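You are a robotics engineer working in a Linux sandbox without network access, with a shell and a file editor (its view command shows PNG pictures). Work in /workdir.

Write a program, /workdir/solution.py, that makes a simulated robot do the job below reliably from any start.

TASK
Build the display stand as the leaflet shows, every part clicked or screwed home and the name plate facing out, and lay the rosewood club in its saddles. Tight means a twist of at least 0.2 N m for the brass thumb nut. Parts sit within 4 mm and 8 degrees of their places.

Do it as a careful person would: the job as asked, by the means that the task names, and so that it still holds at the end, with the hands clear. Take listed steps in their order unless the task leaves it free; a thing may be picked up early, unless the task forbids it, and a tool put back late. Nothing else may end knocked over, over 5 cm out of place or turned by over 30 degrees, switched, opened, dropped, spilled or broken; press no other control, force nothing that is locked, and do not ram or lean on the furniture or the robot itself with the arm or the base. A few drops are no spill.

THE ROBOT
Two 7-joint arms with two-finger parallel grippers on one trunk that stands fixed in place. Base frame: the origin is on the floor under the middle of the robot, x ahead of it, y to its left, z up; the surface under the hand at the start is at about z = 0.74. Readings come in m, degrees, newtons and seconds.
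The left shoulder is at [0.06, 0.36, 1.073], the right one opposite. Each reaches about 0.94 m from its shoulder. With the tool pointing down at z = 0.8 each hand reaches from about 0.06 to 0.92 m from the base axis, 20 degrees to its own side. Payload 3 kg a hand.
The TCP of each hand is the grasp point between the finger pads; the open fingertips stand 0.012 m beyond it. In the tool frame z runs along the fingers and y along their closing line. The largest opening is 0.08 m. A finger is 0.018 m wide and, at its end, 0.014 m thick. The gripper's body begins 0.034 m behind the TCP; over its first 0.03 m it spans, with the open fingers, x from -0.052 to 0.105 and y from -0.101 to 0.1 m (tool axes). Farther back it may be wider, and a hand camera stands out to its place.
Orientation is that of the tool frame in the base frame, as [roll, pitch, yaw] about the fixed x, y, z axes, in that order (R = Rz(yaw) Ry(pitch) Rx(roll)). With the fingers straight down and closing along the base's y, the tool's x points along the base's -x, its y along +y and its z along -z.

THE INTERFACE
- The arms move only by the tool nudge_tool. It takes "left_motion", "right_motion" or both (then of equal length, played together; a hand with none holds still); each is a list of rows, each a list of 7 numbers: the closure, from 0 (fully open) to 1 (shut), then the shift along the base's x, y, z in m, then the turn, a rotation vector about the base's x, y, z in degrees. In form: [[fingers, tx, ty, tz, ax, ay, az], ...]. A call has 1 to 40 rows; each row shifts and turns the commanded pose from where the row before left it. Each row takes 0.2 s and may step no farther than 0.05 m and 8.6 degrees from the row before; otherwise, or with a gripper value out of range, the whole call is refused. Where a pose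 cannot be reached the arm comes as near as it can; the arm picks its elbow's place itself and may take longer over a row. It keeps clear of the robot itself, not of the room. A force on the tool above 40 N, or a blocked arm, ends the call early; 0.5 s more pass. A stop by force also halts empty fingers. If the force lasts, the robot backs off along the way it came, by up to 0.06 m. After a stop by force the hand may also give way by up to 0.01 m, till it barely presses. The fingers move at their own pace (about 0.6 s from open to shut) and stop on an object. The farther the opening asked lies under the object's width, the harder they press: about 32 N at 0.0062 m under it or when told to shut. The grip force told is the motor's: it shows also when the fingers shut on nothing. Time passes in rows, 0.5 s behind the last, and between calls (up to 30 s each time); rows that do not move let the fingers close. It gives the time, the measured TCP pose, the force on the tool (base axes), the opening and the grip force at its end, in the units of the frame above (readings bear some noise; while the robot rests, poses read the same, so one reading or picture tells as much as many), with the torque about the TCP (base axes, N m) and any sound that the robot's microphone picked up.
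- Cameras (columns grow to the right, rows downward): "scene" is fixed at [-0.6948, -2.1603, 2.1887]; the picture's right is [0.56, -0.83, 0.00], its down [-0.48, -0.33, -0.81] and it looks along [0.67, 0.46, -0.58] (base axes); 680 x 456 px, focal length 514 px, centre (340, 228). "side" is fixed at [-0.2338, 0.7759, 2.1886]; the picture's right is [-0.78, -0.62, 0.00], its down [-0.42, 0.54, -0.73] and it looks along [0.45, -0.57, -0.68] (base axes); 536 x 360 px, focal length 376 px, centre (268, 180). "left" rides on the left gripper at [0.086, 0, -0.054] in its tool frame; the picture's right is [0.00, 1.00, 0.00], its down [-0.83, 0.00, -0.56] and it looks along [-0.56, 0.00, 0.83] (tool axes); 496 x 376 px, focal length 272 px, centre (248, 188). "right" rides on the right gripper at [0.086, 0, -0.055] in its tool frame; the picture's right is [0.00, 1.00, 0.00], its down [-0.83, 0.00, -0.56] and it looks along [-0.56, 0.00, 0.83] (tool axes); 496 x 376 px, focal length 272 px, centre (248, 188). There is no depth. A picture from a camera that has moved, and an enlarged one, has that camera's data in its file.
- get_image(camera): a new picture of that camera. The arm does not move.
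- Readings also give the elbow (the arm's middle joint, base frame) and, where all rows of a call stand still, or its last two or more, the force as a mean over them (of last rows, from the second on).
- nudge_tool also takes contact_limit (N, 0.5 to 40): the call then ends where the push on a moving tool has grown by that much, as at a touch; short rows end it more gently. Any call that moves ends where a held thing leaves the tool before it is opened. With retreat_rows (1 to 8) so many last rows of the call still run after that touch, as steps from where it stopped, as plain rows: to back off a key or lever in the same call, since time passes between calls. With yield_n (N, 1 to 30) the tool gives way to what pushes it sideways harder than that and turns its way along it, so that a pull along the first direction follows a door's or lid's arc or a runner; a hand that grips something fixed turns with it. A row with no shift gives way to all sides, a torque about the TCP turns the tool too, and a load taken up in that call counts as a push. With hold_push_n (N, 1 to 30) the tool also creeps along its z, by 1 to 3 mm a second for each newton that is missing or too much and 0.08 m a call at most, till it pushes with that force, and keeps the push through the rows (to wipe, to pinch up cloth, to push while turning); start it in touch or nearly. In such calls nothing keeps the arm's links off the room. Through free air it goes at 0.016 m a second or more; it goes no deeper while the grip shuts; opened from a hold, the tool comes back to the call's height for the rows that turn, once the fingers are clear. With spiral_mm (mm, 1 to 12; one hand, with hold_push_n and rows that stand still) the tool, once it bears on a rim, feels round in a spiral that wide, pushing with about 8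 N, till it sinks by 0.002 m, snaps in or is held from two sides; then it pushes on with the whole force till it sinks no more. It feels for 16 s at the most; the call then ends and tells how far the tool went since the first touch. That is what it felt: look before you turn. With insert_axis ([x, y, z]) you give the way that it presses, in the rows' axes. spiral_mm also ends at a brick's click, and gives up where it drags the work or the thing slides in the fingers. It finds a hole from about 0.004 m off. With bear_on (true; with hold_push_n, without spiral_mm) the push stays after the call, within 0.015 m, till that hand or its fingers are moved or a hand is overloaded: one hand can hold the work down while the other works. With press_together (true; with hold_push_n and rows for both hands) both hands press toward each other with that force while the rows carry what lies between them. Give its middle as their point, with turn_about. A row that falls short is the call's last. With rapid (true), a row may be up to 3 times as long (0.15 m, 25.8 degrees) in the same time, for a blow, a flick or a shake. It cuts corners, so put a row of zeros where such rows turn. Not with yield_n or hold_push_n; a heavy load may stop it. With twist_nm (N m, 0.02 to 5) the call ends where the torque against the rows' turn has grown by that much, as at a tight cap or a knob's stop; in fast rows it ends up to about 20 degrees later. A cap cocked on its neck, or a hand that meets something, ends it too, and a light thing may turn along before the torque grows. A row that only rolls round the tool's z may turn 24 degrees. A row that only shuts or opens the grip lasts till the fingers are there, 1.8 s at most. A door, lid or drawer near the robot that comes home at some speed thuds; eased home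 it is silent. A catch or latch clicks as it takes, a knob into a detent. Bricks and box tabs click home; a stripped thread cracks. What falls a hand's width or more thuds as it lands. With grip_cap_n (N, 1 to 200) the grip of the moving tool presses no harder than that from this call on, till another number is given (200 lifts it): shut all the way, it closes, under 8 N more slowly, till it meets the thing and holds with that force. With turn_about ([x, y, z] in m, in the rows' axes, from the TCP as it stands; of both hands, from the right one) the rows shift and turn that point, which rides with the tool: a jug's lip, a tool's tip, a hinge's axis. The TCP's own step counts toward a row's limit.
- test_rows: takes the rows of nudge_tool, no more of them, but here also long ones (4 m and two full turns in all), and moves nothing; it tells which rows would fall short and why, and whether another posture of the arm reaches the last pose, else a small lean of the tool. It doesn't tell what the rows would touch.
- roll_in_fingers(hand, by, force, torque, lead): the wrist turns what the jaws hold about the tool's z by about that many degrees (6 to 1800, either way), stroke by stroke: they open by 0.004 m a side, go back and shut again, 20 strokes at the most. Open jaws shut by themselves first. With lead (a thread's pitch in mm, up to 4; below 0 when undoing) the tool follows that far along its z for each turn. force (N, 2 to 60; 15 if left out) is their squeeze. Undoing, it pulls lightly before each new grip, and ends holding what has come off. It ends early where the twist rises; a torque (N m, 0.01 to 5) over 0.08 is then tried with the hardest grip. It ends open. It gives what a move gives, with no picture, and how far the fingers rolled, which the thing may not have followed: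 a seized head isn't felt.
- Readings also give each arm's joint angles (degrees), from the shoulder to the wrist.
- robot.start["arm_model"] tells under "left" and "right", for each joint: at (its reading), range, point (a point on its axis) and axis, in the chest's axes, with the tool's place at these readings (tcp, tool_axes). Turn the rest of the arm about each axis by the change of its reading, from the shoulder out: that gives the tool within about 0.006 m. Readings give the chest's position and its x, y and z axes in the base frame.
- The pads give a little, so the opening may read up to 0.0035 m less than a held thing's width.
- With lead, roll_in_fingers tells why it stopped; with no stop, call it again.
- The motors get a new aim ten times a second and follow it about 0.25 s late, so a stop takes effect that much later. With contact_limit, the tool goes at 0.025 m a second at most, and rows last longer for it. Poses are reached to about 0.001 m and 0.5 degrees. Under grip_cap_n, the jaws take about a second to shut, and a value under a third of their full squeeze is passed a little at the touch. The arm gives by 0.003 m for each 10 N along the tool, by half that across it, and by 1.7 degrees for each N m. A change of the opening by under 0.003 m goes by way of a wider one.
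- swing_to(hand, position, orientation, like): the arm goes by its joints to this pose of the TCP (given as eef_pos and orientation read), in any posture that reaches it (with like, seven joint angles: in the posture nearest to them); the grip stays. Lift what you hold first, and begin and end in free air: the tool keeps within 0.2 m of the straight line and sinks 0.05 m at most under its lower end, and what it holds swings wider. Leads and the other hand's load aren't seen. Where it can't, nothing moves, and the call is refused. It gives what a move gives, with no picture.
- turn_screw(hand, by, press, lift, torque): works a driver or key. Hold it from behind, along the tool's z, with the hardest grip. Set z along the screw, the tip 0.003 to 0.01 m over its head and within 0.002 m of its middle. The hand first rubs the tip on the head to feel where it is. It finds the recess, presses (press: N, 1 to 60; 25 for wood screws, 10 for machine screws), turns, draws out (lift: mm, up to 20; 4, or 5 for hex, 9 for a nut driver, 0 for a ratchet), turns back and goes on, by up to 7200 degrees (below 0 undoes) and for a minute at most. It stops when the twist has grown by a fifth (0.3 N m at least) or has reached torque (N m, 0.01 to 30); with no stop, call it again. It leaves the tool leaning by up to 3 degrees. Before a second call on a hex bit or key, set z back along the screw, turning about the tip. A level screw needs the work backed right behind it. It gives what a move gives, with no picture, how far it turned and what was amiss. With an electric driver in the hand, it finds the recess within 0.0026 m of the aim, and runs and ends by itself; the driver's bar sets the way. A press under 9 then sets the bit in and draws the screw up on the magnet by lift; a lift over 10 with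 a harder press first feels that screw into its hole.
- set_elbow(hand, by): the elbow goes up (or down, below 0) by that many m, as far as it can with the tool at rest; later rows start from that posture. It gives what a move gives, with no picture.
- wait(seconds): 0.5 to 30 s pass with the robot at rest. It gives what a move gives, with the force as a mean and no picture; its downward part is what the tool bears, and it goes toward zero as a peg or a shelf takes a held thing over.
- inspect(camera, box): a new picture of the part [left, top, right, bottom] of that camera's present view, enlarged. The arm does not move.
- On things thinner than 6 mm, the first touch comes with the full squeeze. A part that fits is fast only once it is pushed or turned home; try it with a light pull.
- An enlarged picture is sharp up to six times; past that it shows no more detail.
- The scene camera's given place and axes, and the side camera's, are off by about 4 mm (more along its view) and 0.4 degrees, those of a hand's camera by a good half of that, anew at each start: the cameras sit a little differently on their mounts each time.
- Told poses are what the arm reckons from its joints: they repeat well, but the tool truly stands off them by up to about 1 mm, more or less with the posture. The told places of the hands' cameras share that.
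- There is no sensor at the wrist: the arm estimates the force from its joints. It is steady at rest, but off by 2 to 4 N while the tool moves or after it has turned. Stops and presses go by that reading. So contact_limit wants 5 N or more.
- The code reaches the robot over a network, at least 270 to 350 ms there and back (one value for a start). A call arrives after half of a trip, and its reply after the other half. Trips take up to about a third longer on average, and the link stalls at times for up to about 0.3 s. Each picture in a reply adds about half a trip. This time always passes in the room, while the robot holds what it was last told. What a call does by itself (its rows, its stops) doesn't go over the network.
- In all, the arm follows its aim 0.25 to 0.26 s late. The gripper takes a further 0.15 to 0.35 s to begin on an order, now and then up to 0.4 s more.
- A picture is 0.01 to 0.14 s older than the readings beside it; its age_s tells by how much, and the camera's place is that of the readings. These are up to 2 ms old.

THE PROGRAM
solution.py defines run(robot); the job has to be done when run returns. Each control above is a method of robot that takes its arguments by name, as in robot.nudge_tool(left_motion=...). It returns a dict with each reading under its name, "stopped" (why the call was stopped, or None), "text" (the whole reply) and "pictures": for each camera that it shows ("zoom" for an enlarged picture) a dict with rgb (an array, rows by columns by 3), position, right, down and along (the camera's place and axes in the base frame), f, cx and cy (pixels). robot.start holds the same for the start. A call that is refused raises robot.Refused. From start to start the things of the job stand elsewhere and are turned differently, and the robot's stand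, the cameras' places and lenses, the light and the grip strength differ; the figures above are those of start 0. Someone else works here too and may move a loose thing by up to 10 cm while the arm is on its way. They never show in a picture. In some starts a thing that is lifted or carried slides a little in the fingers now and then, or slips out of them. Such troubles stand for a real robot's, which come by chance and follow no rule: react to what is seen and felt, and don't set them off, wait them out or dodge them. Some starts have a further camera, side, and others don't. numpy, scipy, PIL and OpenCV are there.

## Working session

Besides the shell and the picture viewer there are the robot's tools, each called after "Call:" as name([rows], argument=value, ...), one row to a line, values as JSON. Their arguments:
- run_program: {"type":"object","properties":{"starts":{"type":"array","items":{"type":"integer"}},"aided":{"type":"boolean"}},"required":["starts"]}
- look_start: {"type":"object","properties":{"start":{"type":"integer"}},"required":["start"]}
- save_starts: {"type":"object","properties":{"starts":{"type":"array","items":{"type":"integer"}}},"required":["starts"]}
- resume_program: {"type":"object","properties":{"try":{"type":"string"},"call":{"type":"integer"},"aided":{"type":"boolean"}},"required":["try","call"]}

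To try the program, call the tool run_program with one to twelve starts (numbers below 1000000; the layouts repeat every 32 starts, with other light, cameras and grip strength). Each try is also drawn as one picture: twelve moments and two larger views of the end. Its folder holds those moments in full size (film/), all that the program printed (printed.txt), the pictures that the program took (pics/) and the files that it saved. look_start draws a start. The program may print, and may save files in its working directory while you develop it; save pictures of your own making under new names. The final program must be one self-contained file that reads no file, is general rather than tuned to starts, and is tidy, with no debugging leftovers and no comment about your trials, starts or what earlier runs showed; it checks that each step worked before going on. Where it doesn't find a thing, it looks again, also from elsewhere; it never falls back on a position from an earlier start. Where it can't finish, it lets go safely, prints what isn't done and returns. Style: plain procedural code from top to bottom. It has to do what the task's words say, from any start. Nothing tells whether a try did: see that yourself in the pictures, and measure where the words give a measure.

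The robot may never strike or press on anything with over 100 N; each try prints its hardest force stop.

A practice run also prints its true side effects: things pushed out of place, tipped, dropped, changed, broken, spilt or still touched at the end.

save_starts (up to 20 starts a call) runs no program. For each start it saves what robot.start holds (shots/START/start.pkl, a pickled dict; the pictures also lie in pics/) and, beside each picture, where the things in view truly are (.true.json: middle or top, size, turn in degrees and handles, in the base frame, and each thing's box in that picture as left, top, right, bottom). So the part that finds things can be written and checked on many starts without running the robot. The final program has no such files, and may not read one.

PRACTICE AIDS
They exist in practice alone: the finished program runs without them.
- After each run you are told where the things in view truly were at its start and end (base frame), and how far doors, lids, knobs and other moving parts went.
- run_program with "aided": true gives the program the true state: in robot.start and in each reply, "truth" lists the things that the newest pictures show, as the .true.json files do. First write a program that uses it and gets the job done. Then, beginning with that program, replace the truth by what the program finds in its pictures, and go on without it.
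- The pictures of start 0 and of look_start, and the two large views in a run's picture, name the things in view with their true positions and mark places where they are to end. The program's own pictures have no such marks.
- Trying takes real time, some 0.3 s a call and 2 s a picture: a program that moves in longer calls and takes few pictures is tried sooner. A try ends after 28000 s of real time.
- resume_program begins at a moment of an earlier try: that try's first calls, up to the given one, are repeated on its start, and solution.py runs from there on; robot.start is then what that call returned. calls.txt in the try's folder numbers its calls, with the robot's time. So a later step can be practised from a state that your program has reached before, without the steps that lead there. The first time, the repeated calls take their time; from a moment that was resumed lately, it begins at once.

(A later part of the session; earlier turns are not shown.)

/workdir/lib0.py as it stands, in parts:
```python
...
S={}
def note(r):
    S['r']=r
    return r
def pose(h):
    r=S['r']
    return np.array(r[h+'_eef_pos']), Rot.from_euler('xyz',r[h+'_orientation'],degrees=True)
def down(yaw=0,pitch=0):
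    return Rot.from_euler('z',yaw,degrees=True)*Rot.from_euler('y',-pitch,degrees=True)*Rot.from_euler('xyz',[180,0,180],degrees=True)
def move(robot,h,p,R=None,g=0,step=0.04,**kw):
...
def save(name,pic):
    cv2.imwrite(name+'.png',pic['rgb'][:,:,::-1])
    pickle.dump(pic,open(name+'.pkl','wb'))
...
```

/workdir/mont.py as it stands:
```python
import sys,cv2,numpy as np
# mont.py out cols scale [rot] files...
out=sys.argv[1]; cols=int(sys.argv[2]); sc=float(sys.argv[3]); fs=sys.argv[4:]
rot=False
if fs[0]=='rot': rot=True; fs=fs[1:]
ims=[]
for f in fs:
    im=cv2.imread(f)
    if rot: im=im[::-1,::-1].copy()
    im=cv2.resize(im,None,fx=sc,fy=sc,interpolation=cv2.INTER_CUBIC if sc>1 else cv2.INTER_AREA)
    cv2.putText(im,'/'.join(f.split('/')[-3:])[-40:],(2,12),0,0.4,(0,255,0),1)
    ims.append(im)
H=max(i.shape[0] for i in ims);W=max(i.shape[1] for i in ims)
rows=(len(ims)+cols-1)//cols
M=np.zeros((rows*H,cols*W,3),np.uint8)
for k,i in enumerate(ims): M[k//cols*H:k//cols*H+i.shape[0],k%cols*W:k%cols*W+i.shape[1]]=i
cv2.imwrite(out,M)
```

View /workdir/m.png

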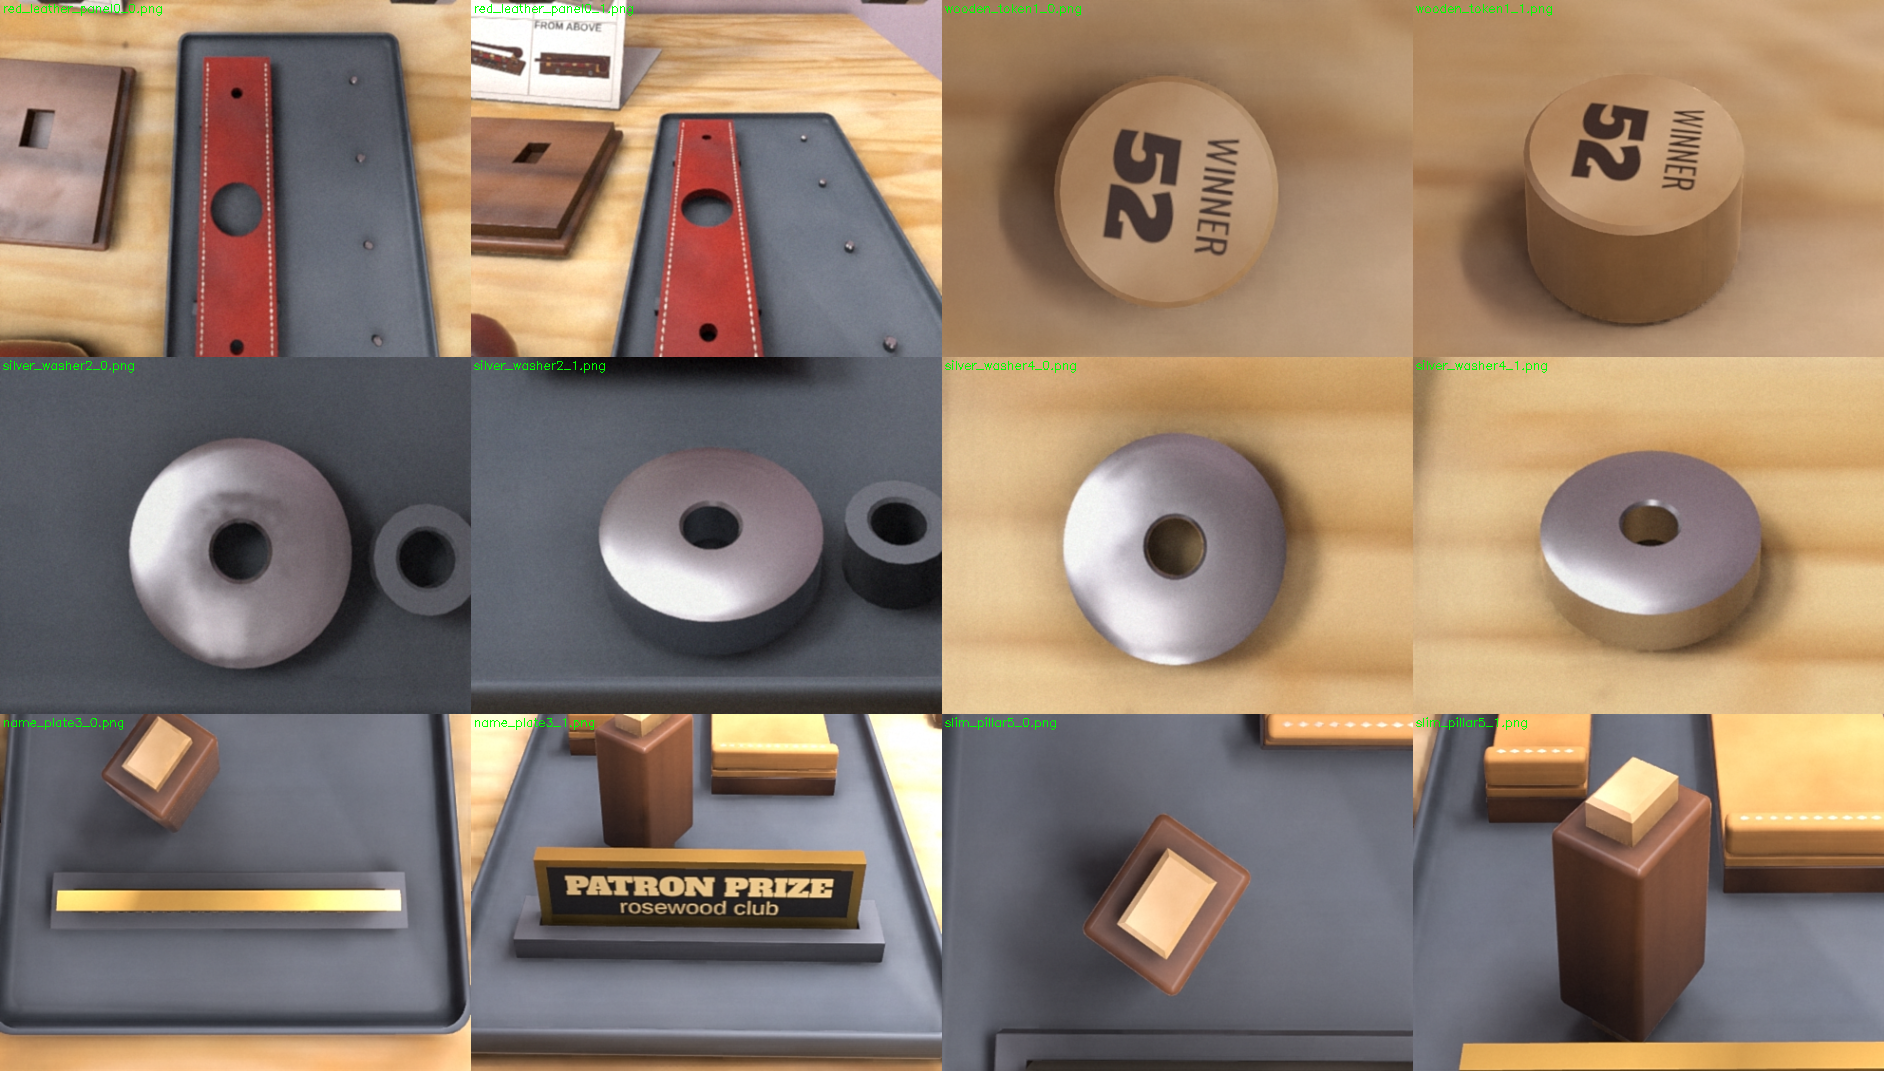

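View /workdir/m2.png

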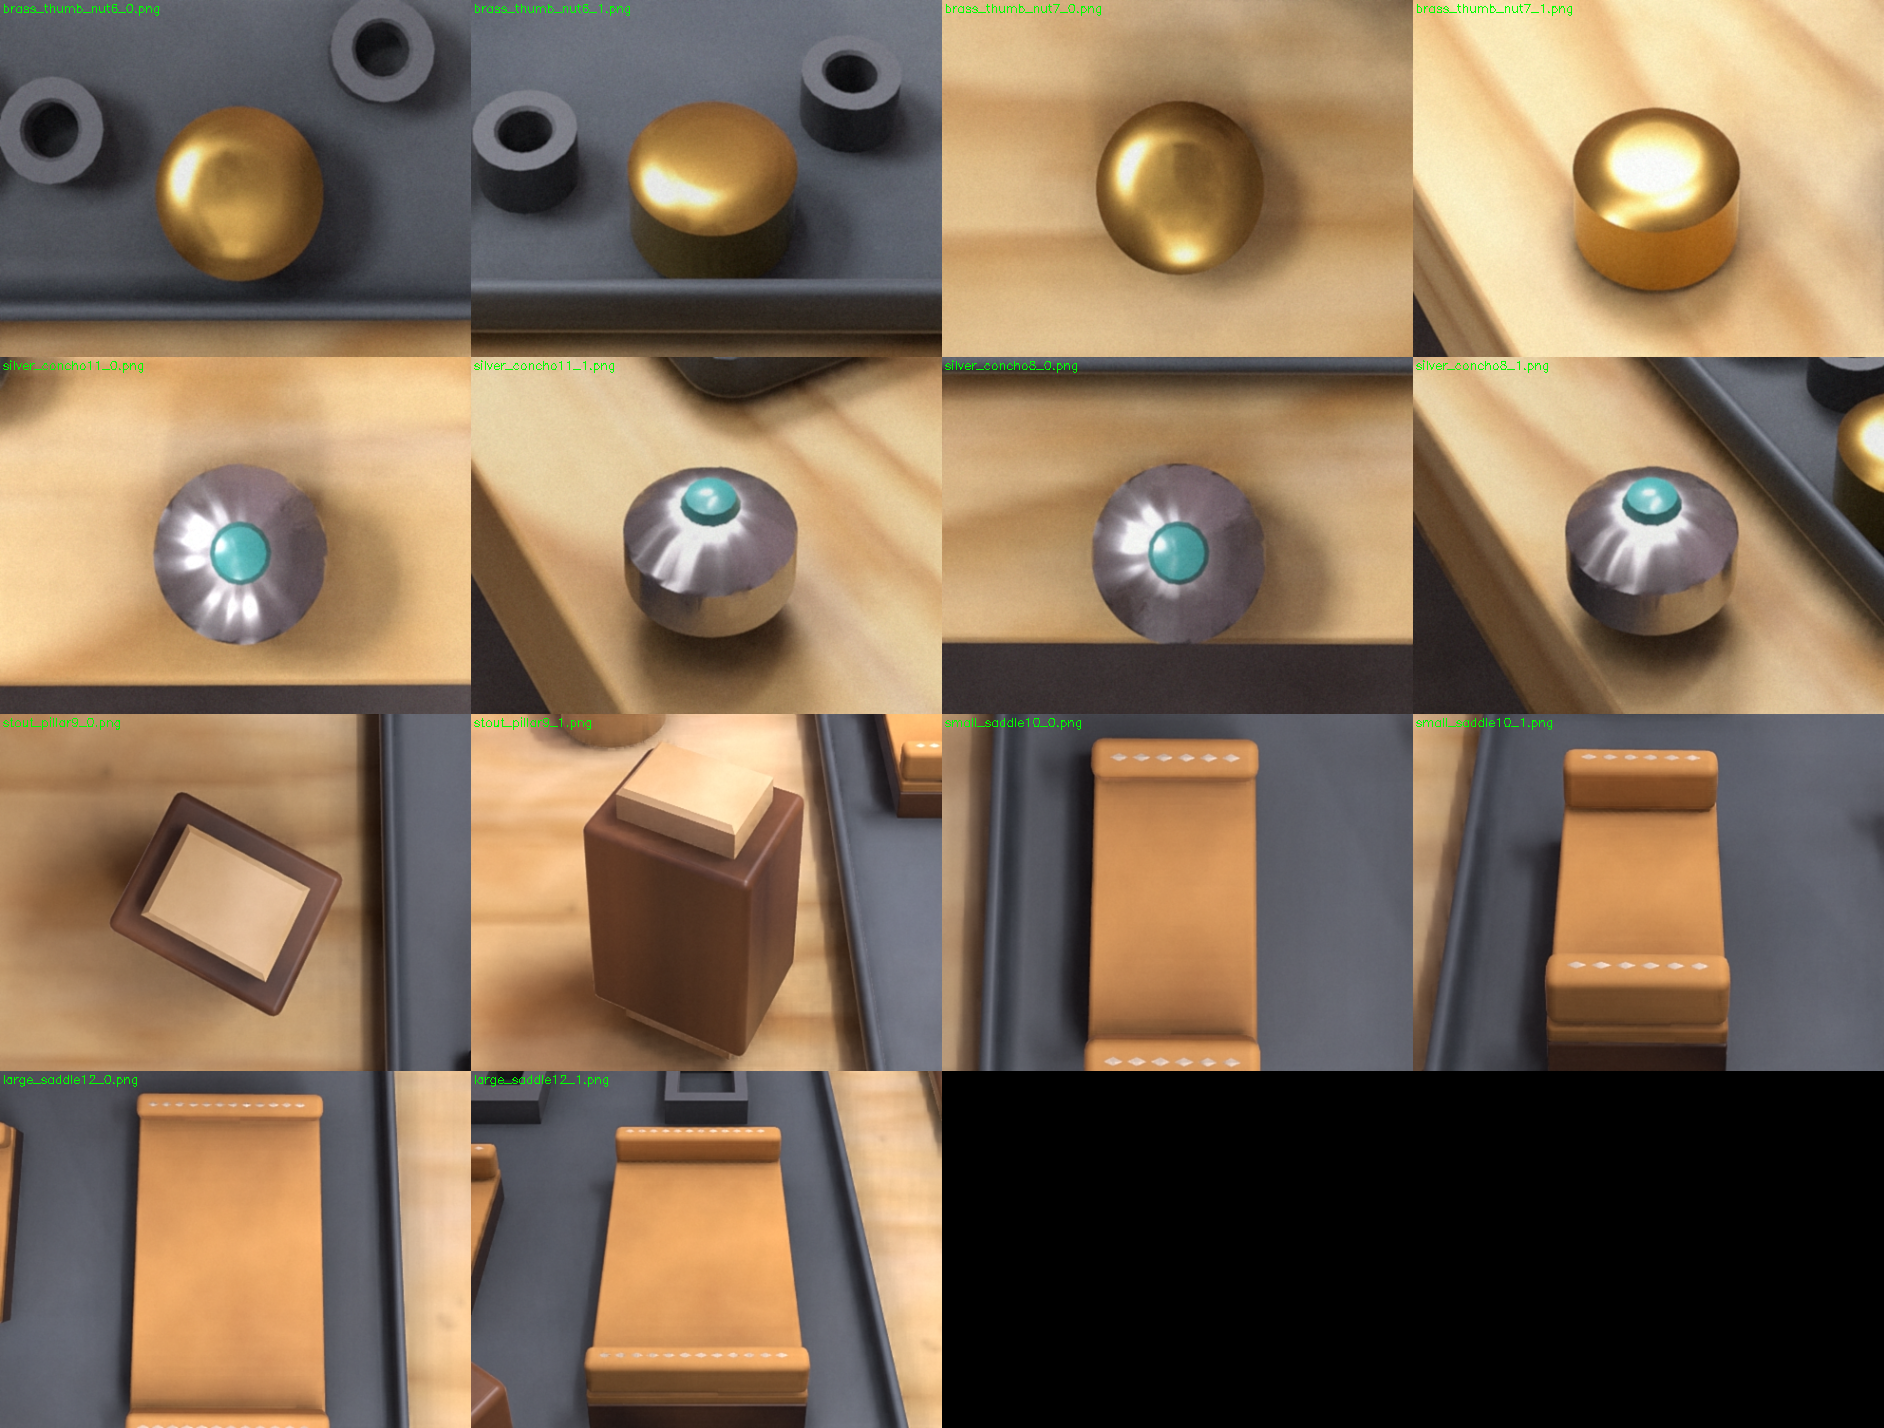

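View /workdir/m3.png

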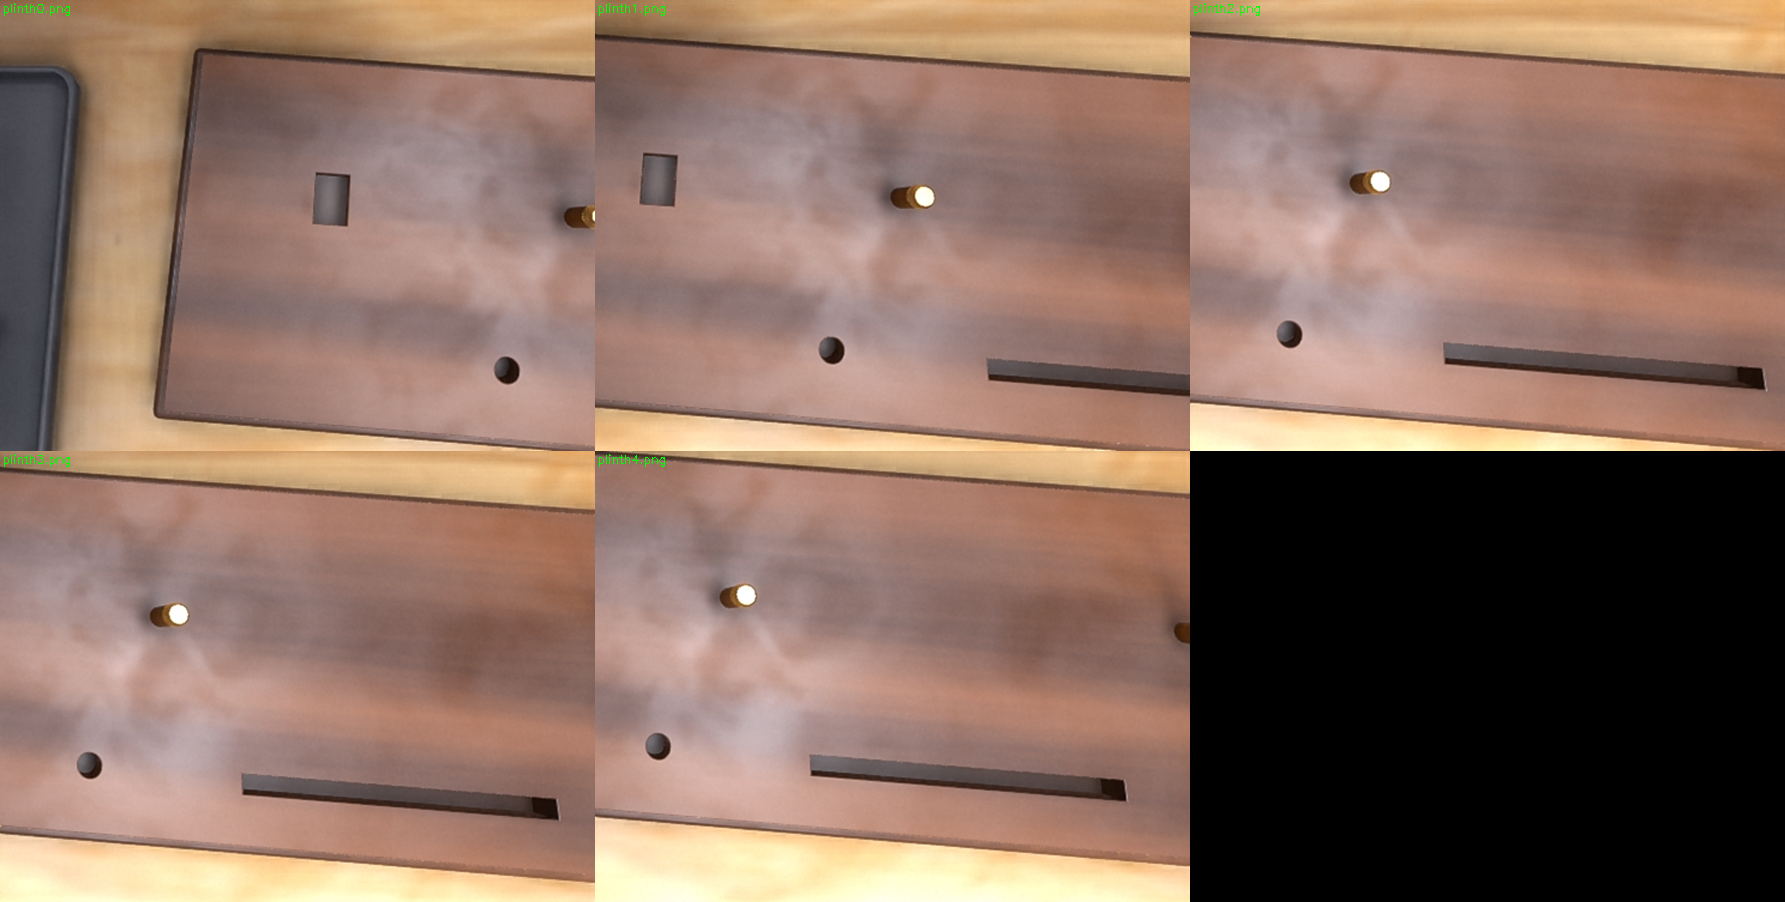

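```bash
cd /workdir; cat > maps.py <<'E'
import json,pickle,cv2,numpy as np
col={'walnut plinth':(40,70,120),'red leather panel':(0,0,255),'wooden token':(120,200,240),'silver washer':(200,200,200),'name plate':(0,220,255),'rosewood club':(30,30,140),'slim pillar':(255,100,0),'stout pillar':(255,0,200),'brass thumb nut':(0,200,200),'silver concho':(255,255,0),'small saddle':(0,255,0),'large saddle':(0,140,255),'brass tray':(90,90,90),'pillar tray':(90,90,90),'leaflet':(255,255,255)}
sc=330
ims=[]
for s in range(32):
    T=json.load(open(f'shots/{s}/pics/000_scene.true.json'))['things']
    im=np.zeros((260,480,3),np.uint8)
    px=lambda x,y:(int(240-(y-0.03)*sc),int(260-(x-0.27)*sc))
    for sy in(0.36,-0.36): cv2.circle(im,px(0.06,sy),int(0.80*sc),(70,70,70),1)
    for th in T:
        c=th['centre'];a=np.radians(th['yaw']);e=np.array([np.cos(a),np.sin(a)]);f=np.array([-e[1],e[0]])
        P=[np.array(c[:2])+e*th['size'][0]/2*i+f*th['size'][1]/2*j for i,j in((1,1),(1,-1),(-1,-1),(-1,1))]
        cv2.polylines(im,[np.array([px(*p) for p in P])],True,col[th['name']],2 if th['tilt']>1 else 1)
        if th['tilt']>0: print(s,th['name'],th['centre'],th['tilt'],th['foot_top_z'])
    cv2.putText(im,str(s),(3,14),0,0.5,(255,255,255))
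    cv2.rectangle(im,(0,0),(479,259),(60,60,60))
    ims.append(im)
    print(s,[(t['name'][-5:],t['yaw']) for t in T if t['name'] in('name plate','rosewood club','red leather panel','walnut plinth')],[t['centre'] for t in T if t['name']=='walnut plinth'])
for k in range(2):
    cv2.imwrite(f'map{k}.png',np.vstack([np.hstack(ims[16*k+4*i:16*k+4*i+4]) for i in range(4)]))
E
python3 maps.py
```

```text
0 [('linth', -94.0), ('panel', 0.0), ('plate', -90.0), (' club', -90.0)] [[0.69, -0.01, 0.764]]
1 [('linth', -90.0), ('panel', 0.0), ('plate', -94.0), (' club', -90.0)] [[0.718, -0.06, 0.764]]
2 [('linth', -91.0), ('panel', 0.0), ('plate', -90.0), (' club', -90.0)] [[0.593, 0.138, 0.764]]
3 [('linth', -87.0), ('panel', 0.0), ('plate', -90.0), (' club', -90.0)] [[0.703, 0.034, 0.764]]
4 [('linth', -91.0), ('panel', 0.0), ('plate', -94.0), (' club', -91.0)] [[0.658, 0.031, 0.764]]
5 [('linth', -88.0), ('panel', 0.0), ('plate', -90.0), (' club', -90.0)] [[0.726, 0.06, 0.764]]
6 [('linth', -88.0), ('panel', 0.0), ('plate', -90.0), (' club', -90.0)] [[0.722, -0.022, 0.764]]
7 [('linth', -84.0), ('panel', 0.0), ('plate', -90.0), (' club', -90.0)] [[0.784, -0.02, 0.764]]
8 stout pillar [0.375, 0.444, 0.778] 7 [0.739, 0.816]
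8 [('linth', -92.0), ('panel', 0.0), ('plate', -90.0), (' club', -91.0)] [[0.614, 0.048, 0.764]]
9 stout pillar [0.429, 0.334, 0.778] 4 [0.739, 0.816]
9 [('linth', -95.0), ('panel', 0.0), ('plate', -90.0), (' club', -90.0)] [[0.659, 0.011, 0.764]]
10 [('linth', -95.0), ('panel', 0.0), ('plate', -90.0), (' club', -89.0)] [[0.719, 0.043, 0.764]]
11 [('linth', -95.0), ('panel', -1.0), ('plate', -90.0), (' club', -89.0)] [[0.683, 0.132, 0.764]]
12 [('linth', -89.0), ('panel', 0.0), ('plate', -90.0), (' club', -88.0)] [[0.71, -0.005, 0.764]]
13 [('linth', -91.0), ('panel', 0.0), ('plate', -90.0), (' club', -90.0)] [[0.813, 0.146, 0.764]]
14 [('linth', -91.0), ('panel', 0.0), ('plate', -90.0), (' club', -90.0)] [[0.604, 0.031, 0.764]]
15 [('linth', -87.0), ('panel', 0.0), ('plate', -90.0), (' club', -90.0)] [[0.601, 0.133, 0.764]]
16 [('linth', -85.0), ('panel', 0.0), ('plate', -90.0), (' club', -87.0)] [[0.662, 0.154, 0.764]]
17 [('linth', -84.0), ('panel', 0.0), ('plate', -90.0), (' club', -89.0)] [[0.668, 0.043, 0.764]]
18 [('linth', -92.0), ('panel', 0.0), ('plate', -90.0), (' club', -90.0)] [[0.621, 0.1, 0.764]]
19 [('linth', -91.0), ('panel', 0.0), ('plate', -91.0), (' club', -90.0)] [[0.65, -0.006, 0.764]]
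20 [('linth', -84.0), ('panel', 0.0), ('plate', -90.0), (' club', -90.0)] [[0.586, -0.001, 0.764]]
21 [('linth', -91.0), ('panel', 0.0), ('plate', -90.0), (' club', -92.0)] [[0.764, 0.128, 0.764]]
22 [('linth', -89.0), ('panel', 0.0), ('plate', -90.0), (' club', -90.0)] [[0.696, 0.14, 0.764]]
23 [('linth', -90.0), ('panel', 0.0), ('plate', -90.0), (' club', -90.0)] [[0.668, -0.01, 0.764]]
24 [('linth', -88.0), ('panel', 0.0), ('plate', -90.0), (' club', -90.0)] [[0.726, 0.005, 0.764]]
25 [('linth', -89.0), ('panel', 0.0), ('plate', -93.0), (' club', -90.0)] [[0.722, -0.002, 0.764]]
26 stout pillar [0.425, 0.505, 0.778] 4 [0.74, 0.816]
26 [('linth', -87.0), ('panel', 0.0), ('plate', -90.0), (' club', -90.0)] [[0.655, 0.092, 0.764]]
27 [('linth', -91.0), ('panel', 0.0), ('plate', -90.0), (' club', -90.0)] [[0.672, 0.11, 0.764]]
28 [('linth', -92.0), ('panel', 0.0), ('plate', -90.0), (' club', -93.0)] [[0.751, -0.009, 0.764]]
29 [('linth', -90.0), ('panel', 0.0), ('plate', -90.0), (' club', -91.0)] [[0.717, 0.062, 0.764]]
30 [('linth', -87.0), ('panel', 0.0), ('plate', -90.0), (' club', -90.0)] [[0.6, -0.007, 0.764]]
31 [('linth', -90.0), ('panel', 0.0), ('plate', -90.0), (' club', -89.0)] [[0.52, -0.048, 0.764]]
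```

View /workdir/map0.png

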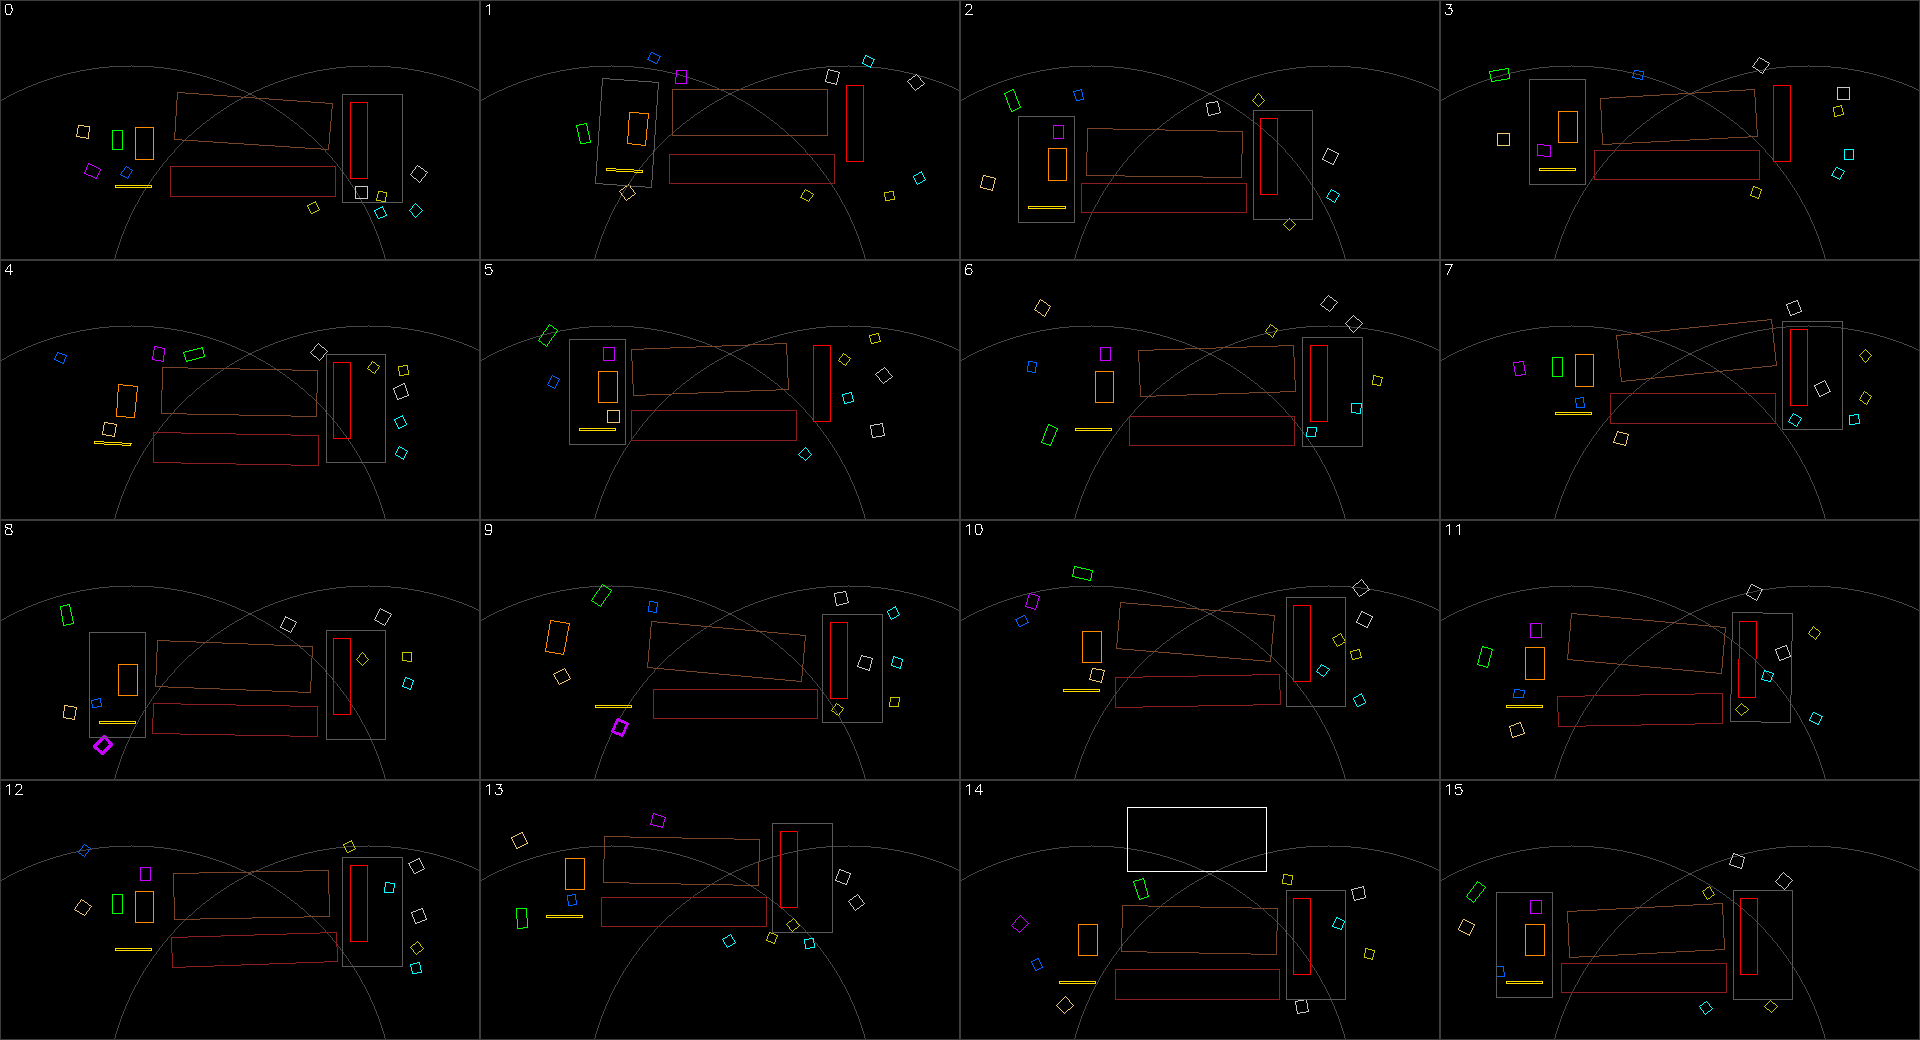

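View /workdir/map1.png

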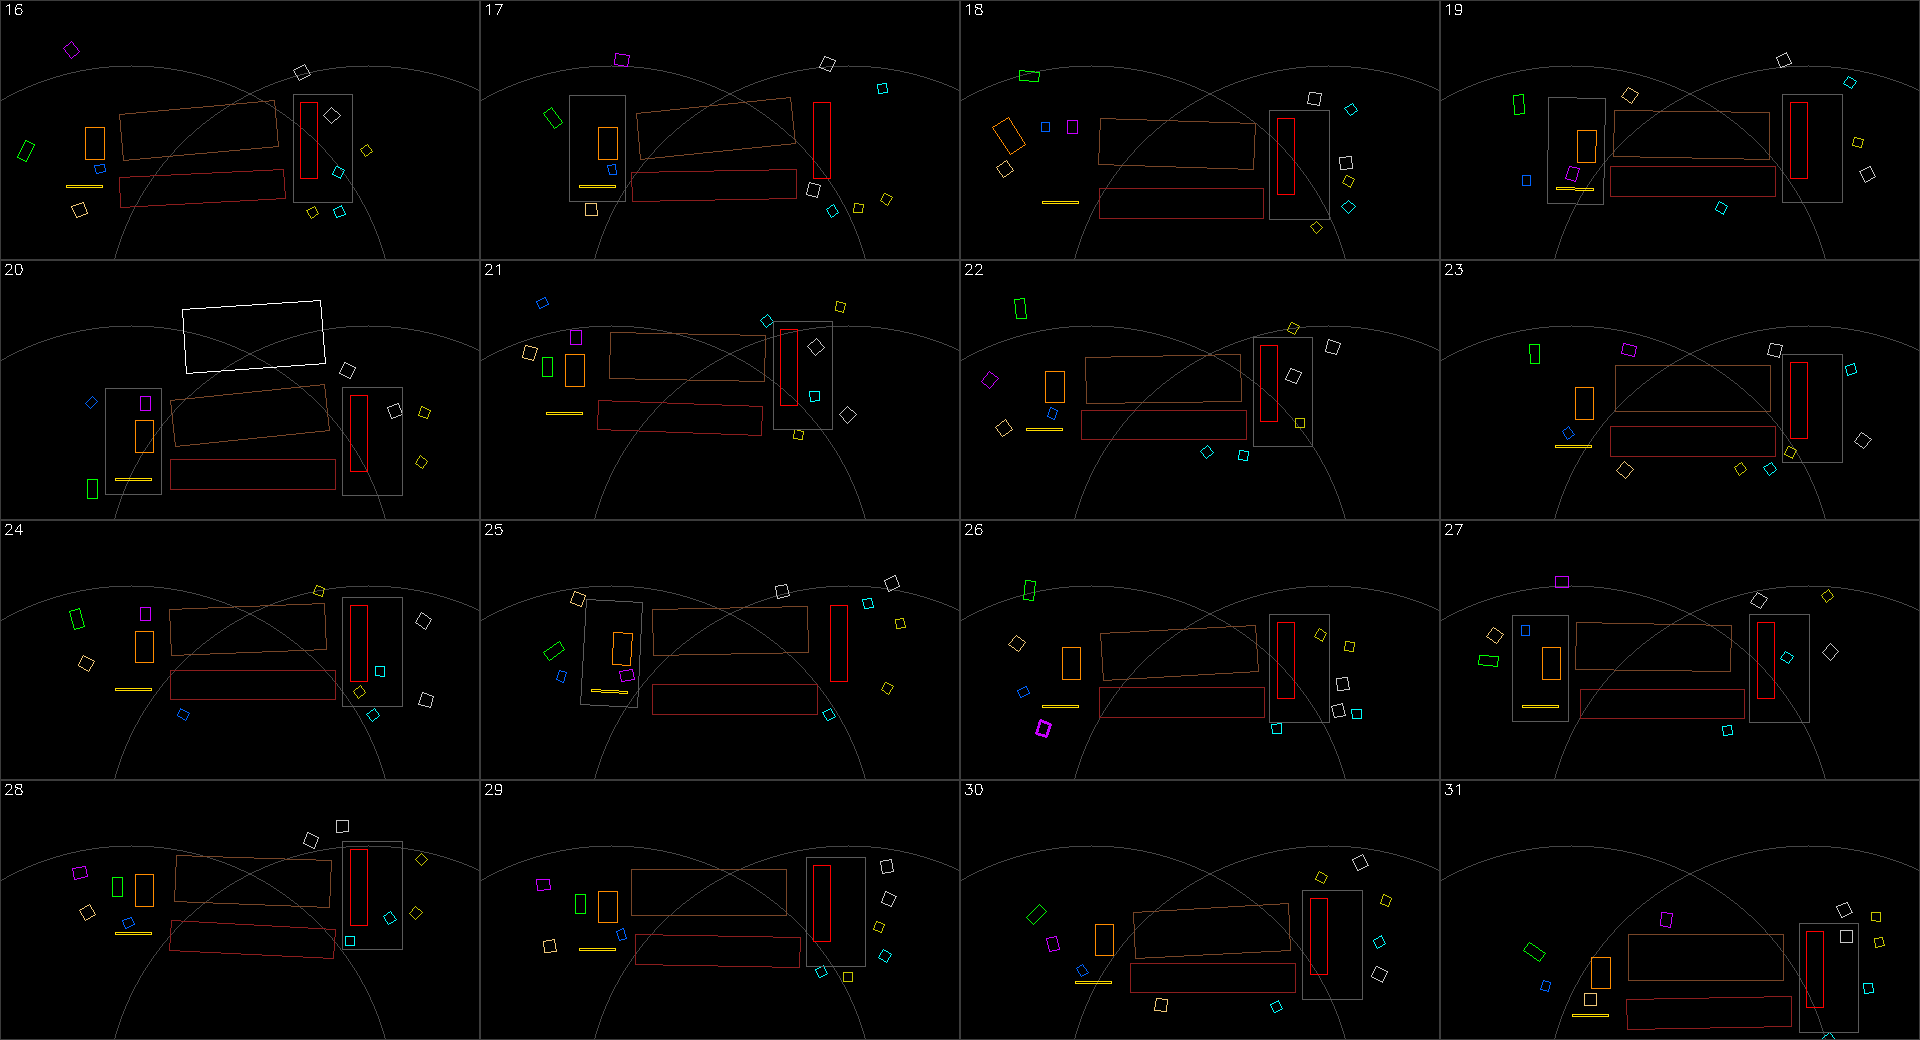

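```bash
cd /workdir; cat lib0.py > solution.py; cat >> solution.py <<'E'
def snap(robot,h,name,box=None):
    r=robot.get_image(camera=h) if box is None else robot.inspect(camera=h,box=box)
    pic=list(r['pictures'].values())[0]
    p,R=pose(h); pic['tcp']=p; pic['R']=R.as_matrix(); pic['gap']=S['r'][h+'_finger_gap']; pic['q']=S['r'][h+'_joint angles']
    save(name,pic)
    return r
def run(robot):
    note(robot.start)
    T=robot.start['truth']
    pickle.dump(T,open('T.pkl','wb'))
    c=np.array([t for t in T if t['name']=='walnut plinth'][0]['centre'])
    t0=time.time()
    move(robot,'left',[0.4,0.4,1.05])
    for h,o in(('right',-1),('left',1)):
        k=0
        for dx,dy,z,yaw,pitch in [(0,0,0.98,0,0),(0,0,0.98,60,0),(0,0,0.98,-60,0),(-0.03,0,0.87,0,0),(-0.03,0,0.87,90,0),(-0.03,0,0.87,-90,0),(0,0.13,0.87,0,0),(0,-0.13,0.87,0,0),(0,0.17,0.85,0,25),(0,-0.17,0.85,0,25),(0.02,0,0.95,0,-20)]:
            move(robot,h,[c[0]+dx,c[1]+dy,z],down(yaw,pitch))
            r=note(robot.wait(seconds=0.5))
            r=snap(robot,h,f'{h}{k:02d}a')
            snap(robot,h,f'{h}{k:02d}b',[0,20,248,208]);snap(robot,h,f'{h}{k:02d}c',[248,20,496,208])
            k+=1
        print(r)  if 0 else print(list(r.keys()))
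        move(robot,h,[0.36,o*0.15,0.86],down())
        for g in(0,0.4,0.8,1):
            note(robot.nudge_tool(**{h+'_motion':[[g,0,0,0,0,0,0]]*3}))
            snap(robot,h,f'f{h}{g}a')
            gap=S['r'][h+'_finger_gap']
            for sg in(-1,1):
                u=int(248+sg*(gap/2+0.012)*271.5/0.095)
                snap(robot,h,f'f{h}{g}_{sg}',[max(0,u-82),250,max(0,u-82)+164,374])
        move(robot,h,[0.4,o*0.4,1.05],down())
    print(time.time()-t0)
E
```

```text
(no output)
```

Call:
run_program(starts=[31], aided=true)

```text
start 31: the program ran to its end; ended at 172 s after 147 calls; force stops 0; side effects: none; picture: runs/006_start31/film.png
truly, at the start (base frame, m): walnut plinth middle [0.52, -0.048, 0.764], turned -90.0 degrees; red leather panel middle [0.483, -0.38, 0.755], turned 0.0 degrees; wooden token middle [0.393, 0.302, 0.755], turned -90.0 degrees; silver washer middle [0.664, -0.468, 0.744], turned 24.0 degrees; name plate middle [0.343, 0.302, 0.764], turned -90.0 degrees; silver washer middle [0.583, -0.474, 0.748], turned -90.0 degrees; rosewood club middle [0.351, -0.059, 0.774], turned -89.0 degrees; slim pillar middle [0.434, 0.437, 0.777], turned -104.0 degrees; brass thumb nut middle [0.566, -0.574, 0.748], turned -78.0 degrees; brass thumb nut middle [0.644, -0.563, 0.748], turned 179.0 degrees; silver concho middle [0.272, -0.421, 0.753], turned -144.0 degrees; stout pillar middle [0.634, 0.072, 0.777], turned 83.0 degrees; small saddle middle [0.536, 0.471, 0.752], turned 145.0 degrees; silver concho middle [0.427, -0.541, 0.753], turned -86.0 degrees; large saddle middle [0.473, 0.27, 0.756], turned -90.0 degrees; brass tray middle [0.458, -0.422, 0.747], turned -90.0 degrees
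truly, at the end (base frame, m): walnut plinth middle [0.52, -0.048, 0.764], turned -90.0 degrees; red leather panel middle [0.483, -0.38, 0.755], turned 0.0 degrees; wooden token middle [0.393, 0.302, 0.755], turned -90.0 degrees; silver washer middle [0.664, -0.468, 0.744], turned 24.0 degrees; name plate middle [0.343, 0.302, 0.764], turned -90.0 degrees; silver washer middle [0.583, -0.474, 0.748], turned -90.0 degrees; rosewood club middle [0.351, -0.059, 0.774], turned -89.0 degrees; slim pillar middle [0.434, 0.437, 0.777], turned -104.0 degrees; brass thumb nut middle [0.566, -0.574, 0.748], turned -78.0 degrees; brass thumb nut middle [0.644, -0.563, 0.748], turned 179.0 degrees; silver concho middle [0.272, -0.421, 0.753], turned -144.0 degrees; stout pillar middle [0.634, 0.072, 0.777], turned 83.0 degrees; small saddle middle [0.536, 0.471, 0.752], turned 145.0 degrees; silver concho middle [0.427, -0.541, 0.753], turned -86.0 degrees; large saddle middle [0.473, 0.27, 0.756], turned -90.0 degrees; brass tray middle [0.458, -0.422, 0.747], turned -90.0 degrees
['stopped', 'text', 'taken', 'truth', 'pictures']
['stopped', 'text', 'taken', 'truth', 'pictures']
141.39964604377747
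```

```bash
cd /workdir/runs/006_start31; python3 ../../mont.py ../../m.png 4 0.95 right0{0,1,3,4,8}a.png right08b.png right09c.png right10a.png fright0a.png fright0_-1.png fright0_1.png  fright0.4a.png fright0.8a.png fright0.8_1.png fright1a.png fright1_1.png; python3 -c "
import pickle
for n in ['right03a','right04a','right05a','fright0_1','fright0.4a','fright0.8a','fright1a']:
    p=pickle.load(open(n+'.pkl','rb')); 
    print({k:v for k,v in p.items() if k not in('rgb','R')}); import numpy as np; print(p['R'].T@(np.array(p['position'])-p['tcp']),p['R'].T@p['along'],p['R'].T@p['right'])
"
```

```text
{'position': array([ 0.4032, -0.0487,  0.9245]), 'right': array([-0.0012,  1.    , -0.0018]), 'down': array([0.8291, 0.0021, 0.5592]), 'along': array([ 5.592e-01, -7.000e-04, -8.291e-01]), 'f': 271.5, 'cx': 248.0, 'cy': 188.0, 'age_s': 0.09, 'tcp': array([ 0.4893, -0.0486,  0.8698]), 'gap': 0.0801, 'q': [13.4, 17.1, 21.9, 131.1, -11.4, 33.7, 43.9]}
[ 8.61953817e-02 -4.49341927e-05 -5.45496485e-02] [-5.60644127e-01 -2.30637872e-04  8.28124417e-01] [-5.48470954e-04  1.00000219e+00  5.37133751e-05]
{'position': array([ 0.4897, -0.1347,  0.9243]), 'right': array([-1.0e+00,  4.7e-03, -8.0e-04]), 'down': array([0.0033, 0.8266, 0.5627]), 'along': array([ 0.0033,  0.5627, -0.8266]), 'f': 271.5, 'cx': 248.0, 'cy': 188.0, 'age_s': 0.087, 'tcp': array([ 0.4906, -0.0489,  0.8701]), 'gap': 0.0801, 'q': [-3.1, 20.3, 37.9, 130.6, -21.9, 35.1, -38.6]}
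[ 0.08580354  0.00035614 -0.0542007 ] [-0.56270957  0.00108901  0.82659936] [ 5.36028258e-04  1.00001077e+00 -9.45348611e-04]
{'position': array([0.4895, 0.037 , 0.9246]), 'right': array([1.    , 0.0056, 0.0032]), 'down': array([ 0.0029, -0.8285,  0.5599]), 'along': array([ 0.0058, -0.5599, -0.8285]), 'f': 271.5, 'cx': 248.0, 'cy': 188.0, 'age_s': 0.099, 'tcp': array([ 0.4908, -0.0484,  0.8697]), 'gap': 0.0801, 'q': [55.5, 16.8, -19.1, 131.3, 9.9, 32.9, 118.6]}
[ 0.08550132 -0.00066171 -0.0547535 ] [-5.61367845e-01 -2.03021861e-05  8.27526460e-01] [3.69543902e-04 1.00002069e+00 2.91365511e-04]
{'position': array([ 0.2735, -0.1491,  0.9152]), 'right': array([ 0.005 ,  1.    , -0.0026]), 'down': array([ 0.8288, -0.0028,  0.5595]), 'along': array([ 0.5594, -0.0049, -0.8288]), 'f': 821.2, 'cx': -199.6, 'cy': -187.0, 'age_s': 0.095, 'tcp': array([ 0.3598, -0.1494,  0.8606]), 'gap': 0.0801, 'q': [25.7, -4.1, 9.8, 162.3, 1.7, 21.9, 34.2]}
[ 0.08639555 -0.00034193 -0.05444843] [-0.56086366  0.00091872  0.82782421] [ 2.31494157e-04  1.00001546e+00 -8.90302799e-04]
{'position': array([ 0.2735, -0.1491,  0.9152]), 'right': array([ 0.005 ,  1.    , -0.0026]), 'down': array([ 0.8288, -0.0028,  0.5595]), 'along': array([ 0.5594, -0.0049, -0.8288]), 'f': 271.5, 'cx': 248.0, 'cy': 188.0, 'age_s': 0.096, 'tcp': array([ 0.3598, -0.1494,  0.8606]), 'gap': 0.0479, 'q': [25.7, -4.1, 9.8, 162.3, 1.7, 21.9, 34.2]}
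[ 0.08639555 -0.00034193 -0.05444843] [-0.56086366  0.00091872  0.82782421] [ 2.31494157e-04  1.00001546e+00 -8.90302799e-04]
{'position': array([ 0.2735, -0.1491,  0.9152]), 'right': array([ 0.005 ,  1.    , -0.0026]), 'down': array([ 0.8288, -0.0028,  0.5595]), 'along': array([ 0.5595, -0.0049, -0.8288]), 'f': 271.5, 'cx': 248.0, 'cy': 188.0, 'age_s': 0.096, 'tcp': array([ 0.3598, -0.1495,  0.8606]), 'gap': 0.016, 'q': [25.7, -4.1, 9.8, 162.3, 1.7, 21.9, 34.2]}
[ 0.08639607 -0.00024193 -0.05444878] [-0.56096366  0.00091924  0.82782403] [ 2.31494157e-04  1.00001546e+00 -8.90302799e-04]
{'position': array([ 0.2735, -0.1491,  0.9152]), 'right': array([ 0.005 ,  1.    , -0.0026]), 'down': array([ 0.8289, -0.0027,  0.5594]), 'along': array([ 0.5594, -0.0049, -0.8289]), 'f': 271.5, 'cx': 248.0, 'cy': 188.0, 'age_s': 0.081, 'tcp': array([ 0.3598, -0.1494,  0.8606]), 'gap': 0.0, 'q': [25.7, -4.1, 9.8, 162.3, 1.7, 21.9, 34.2]}
[ 0.08639555 -0.00034193 -0.05444843] [-0.56086384  0.00091907  0.82792421] [ 2.31494157e-04  1.00001546e+00 -8.90302799e-04]
```

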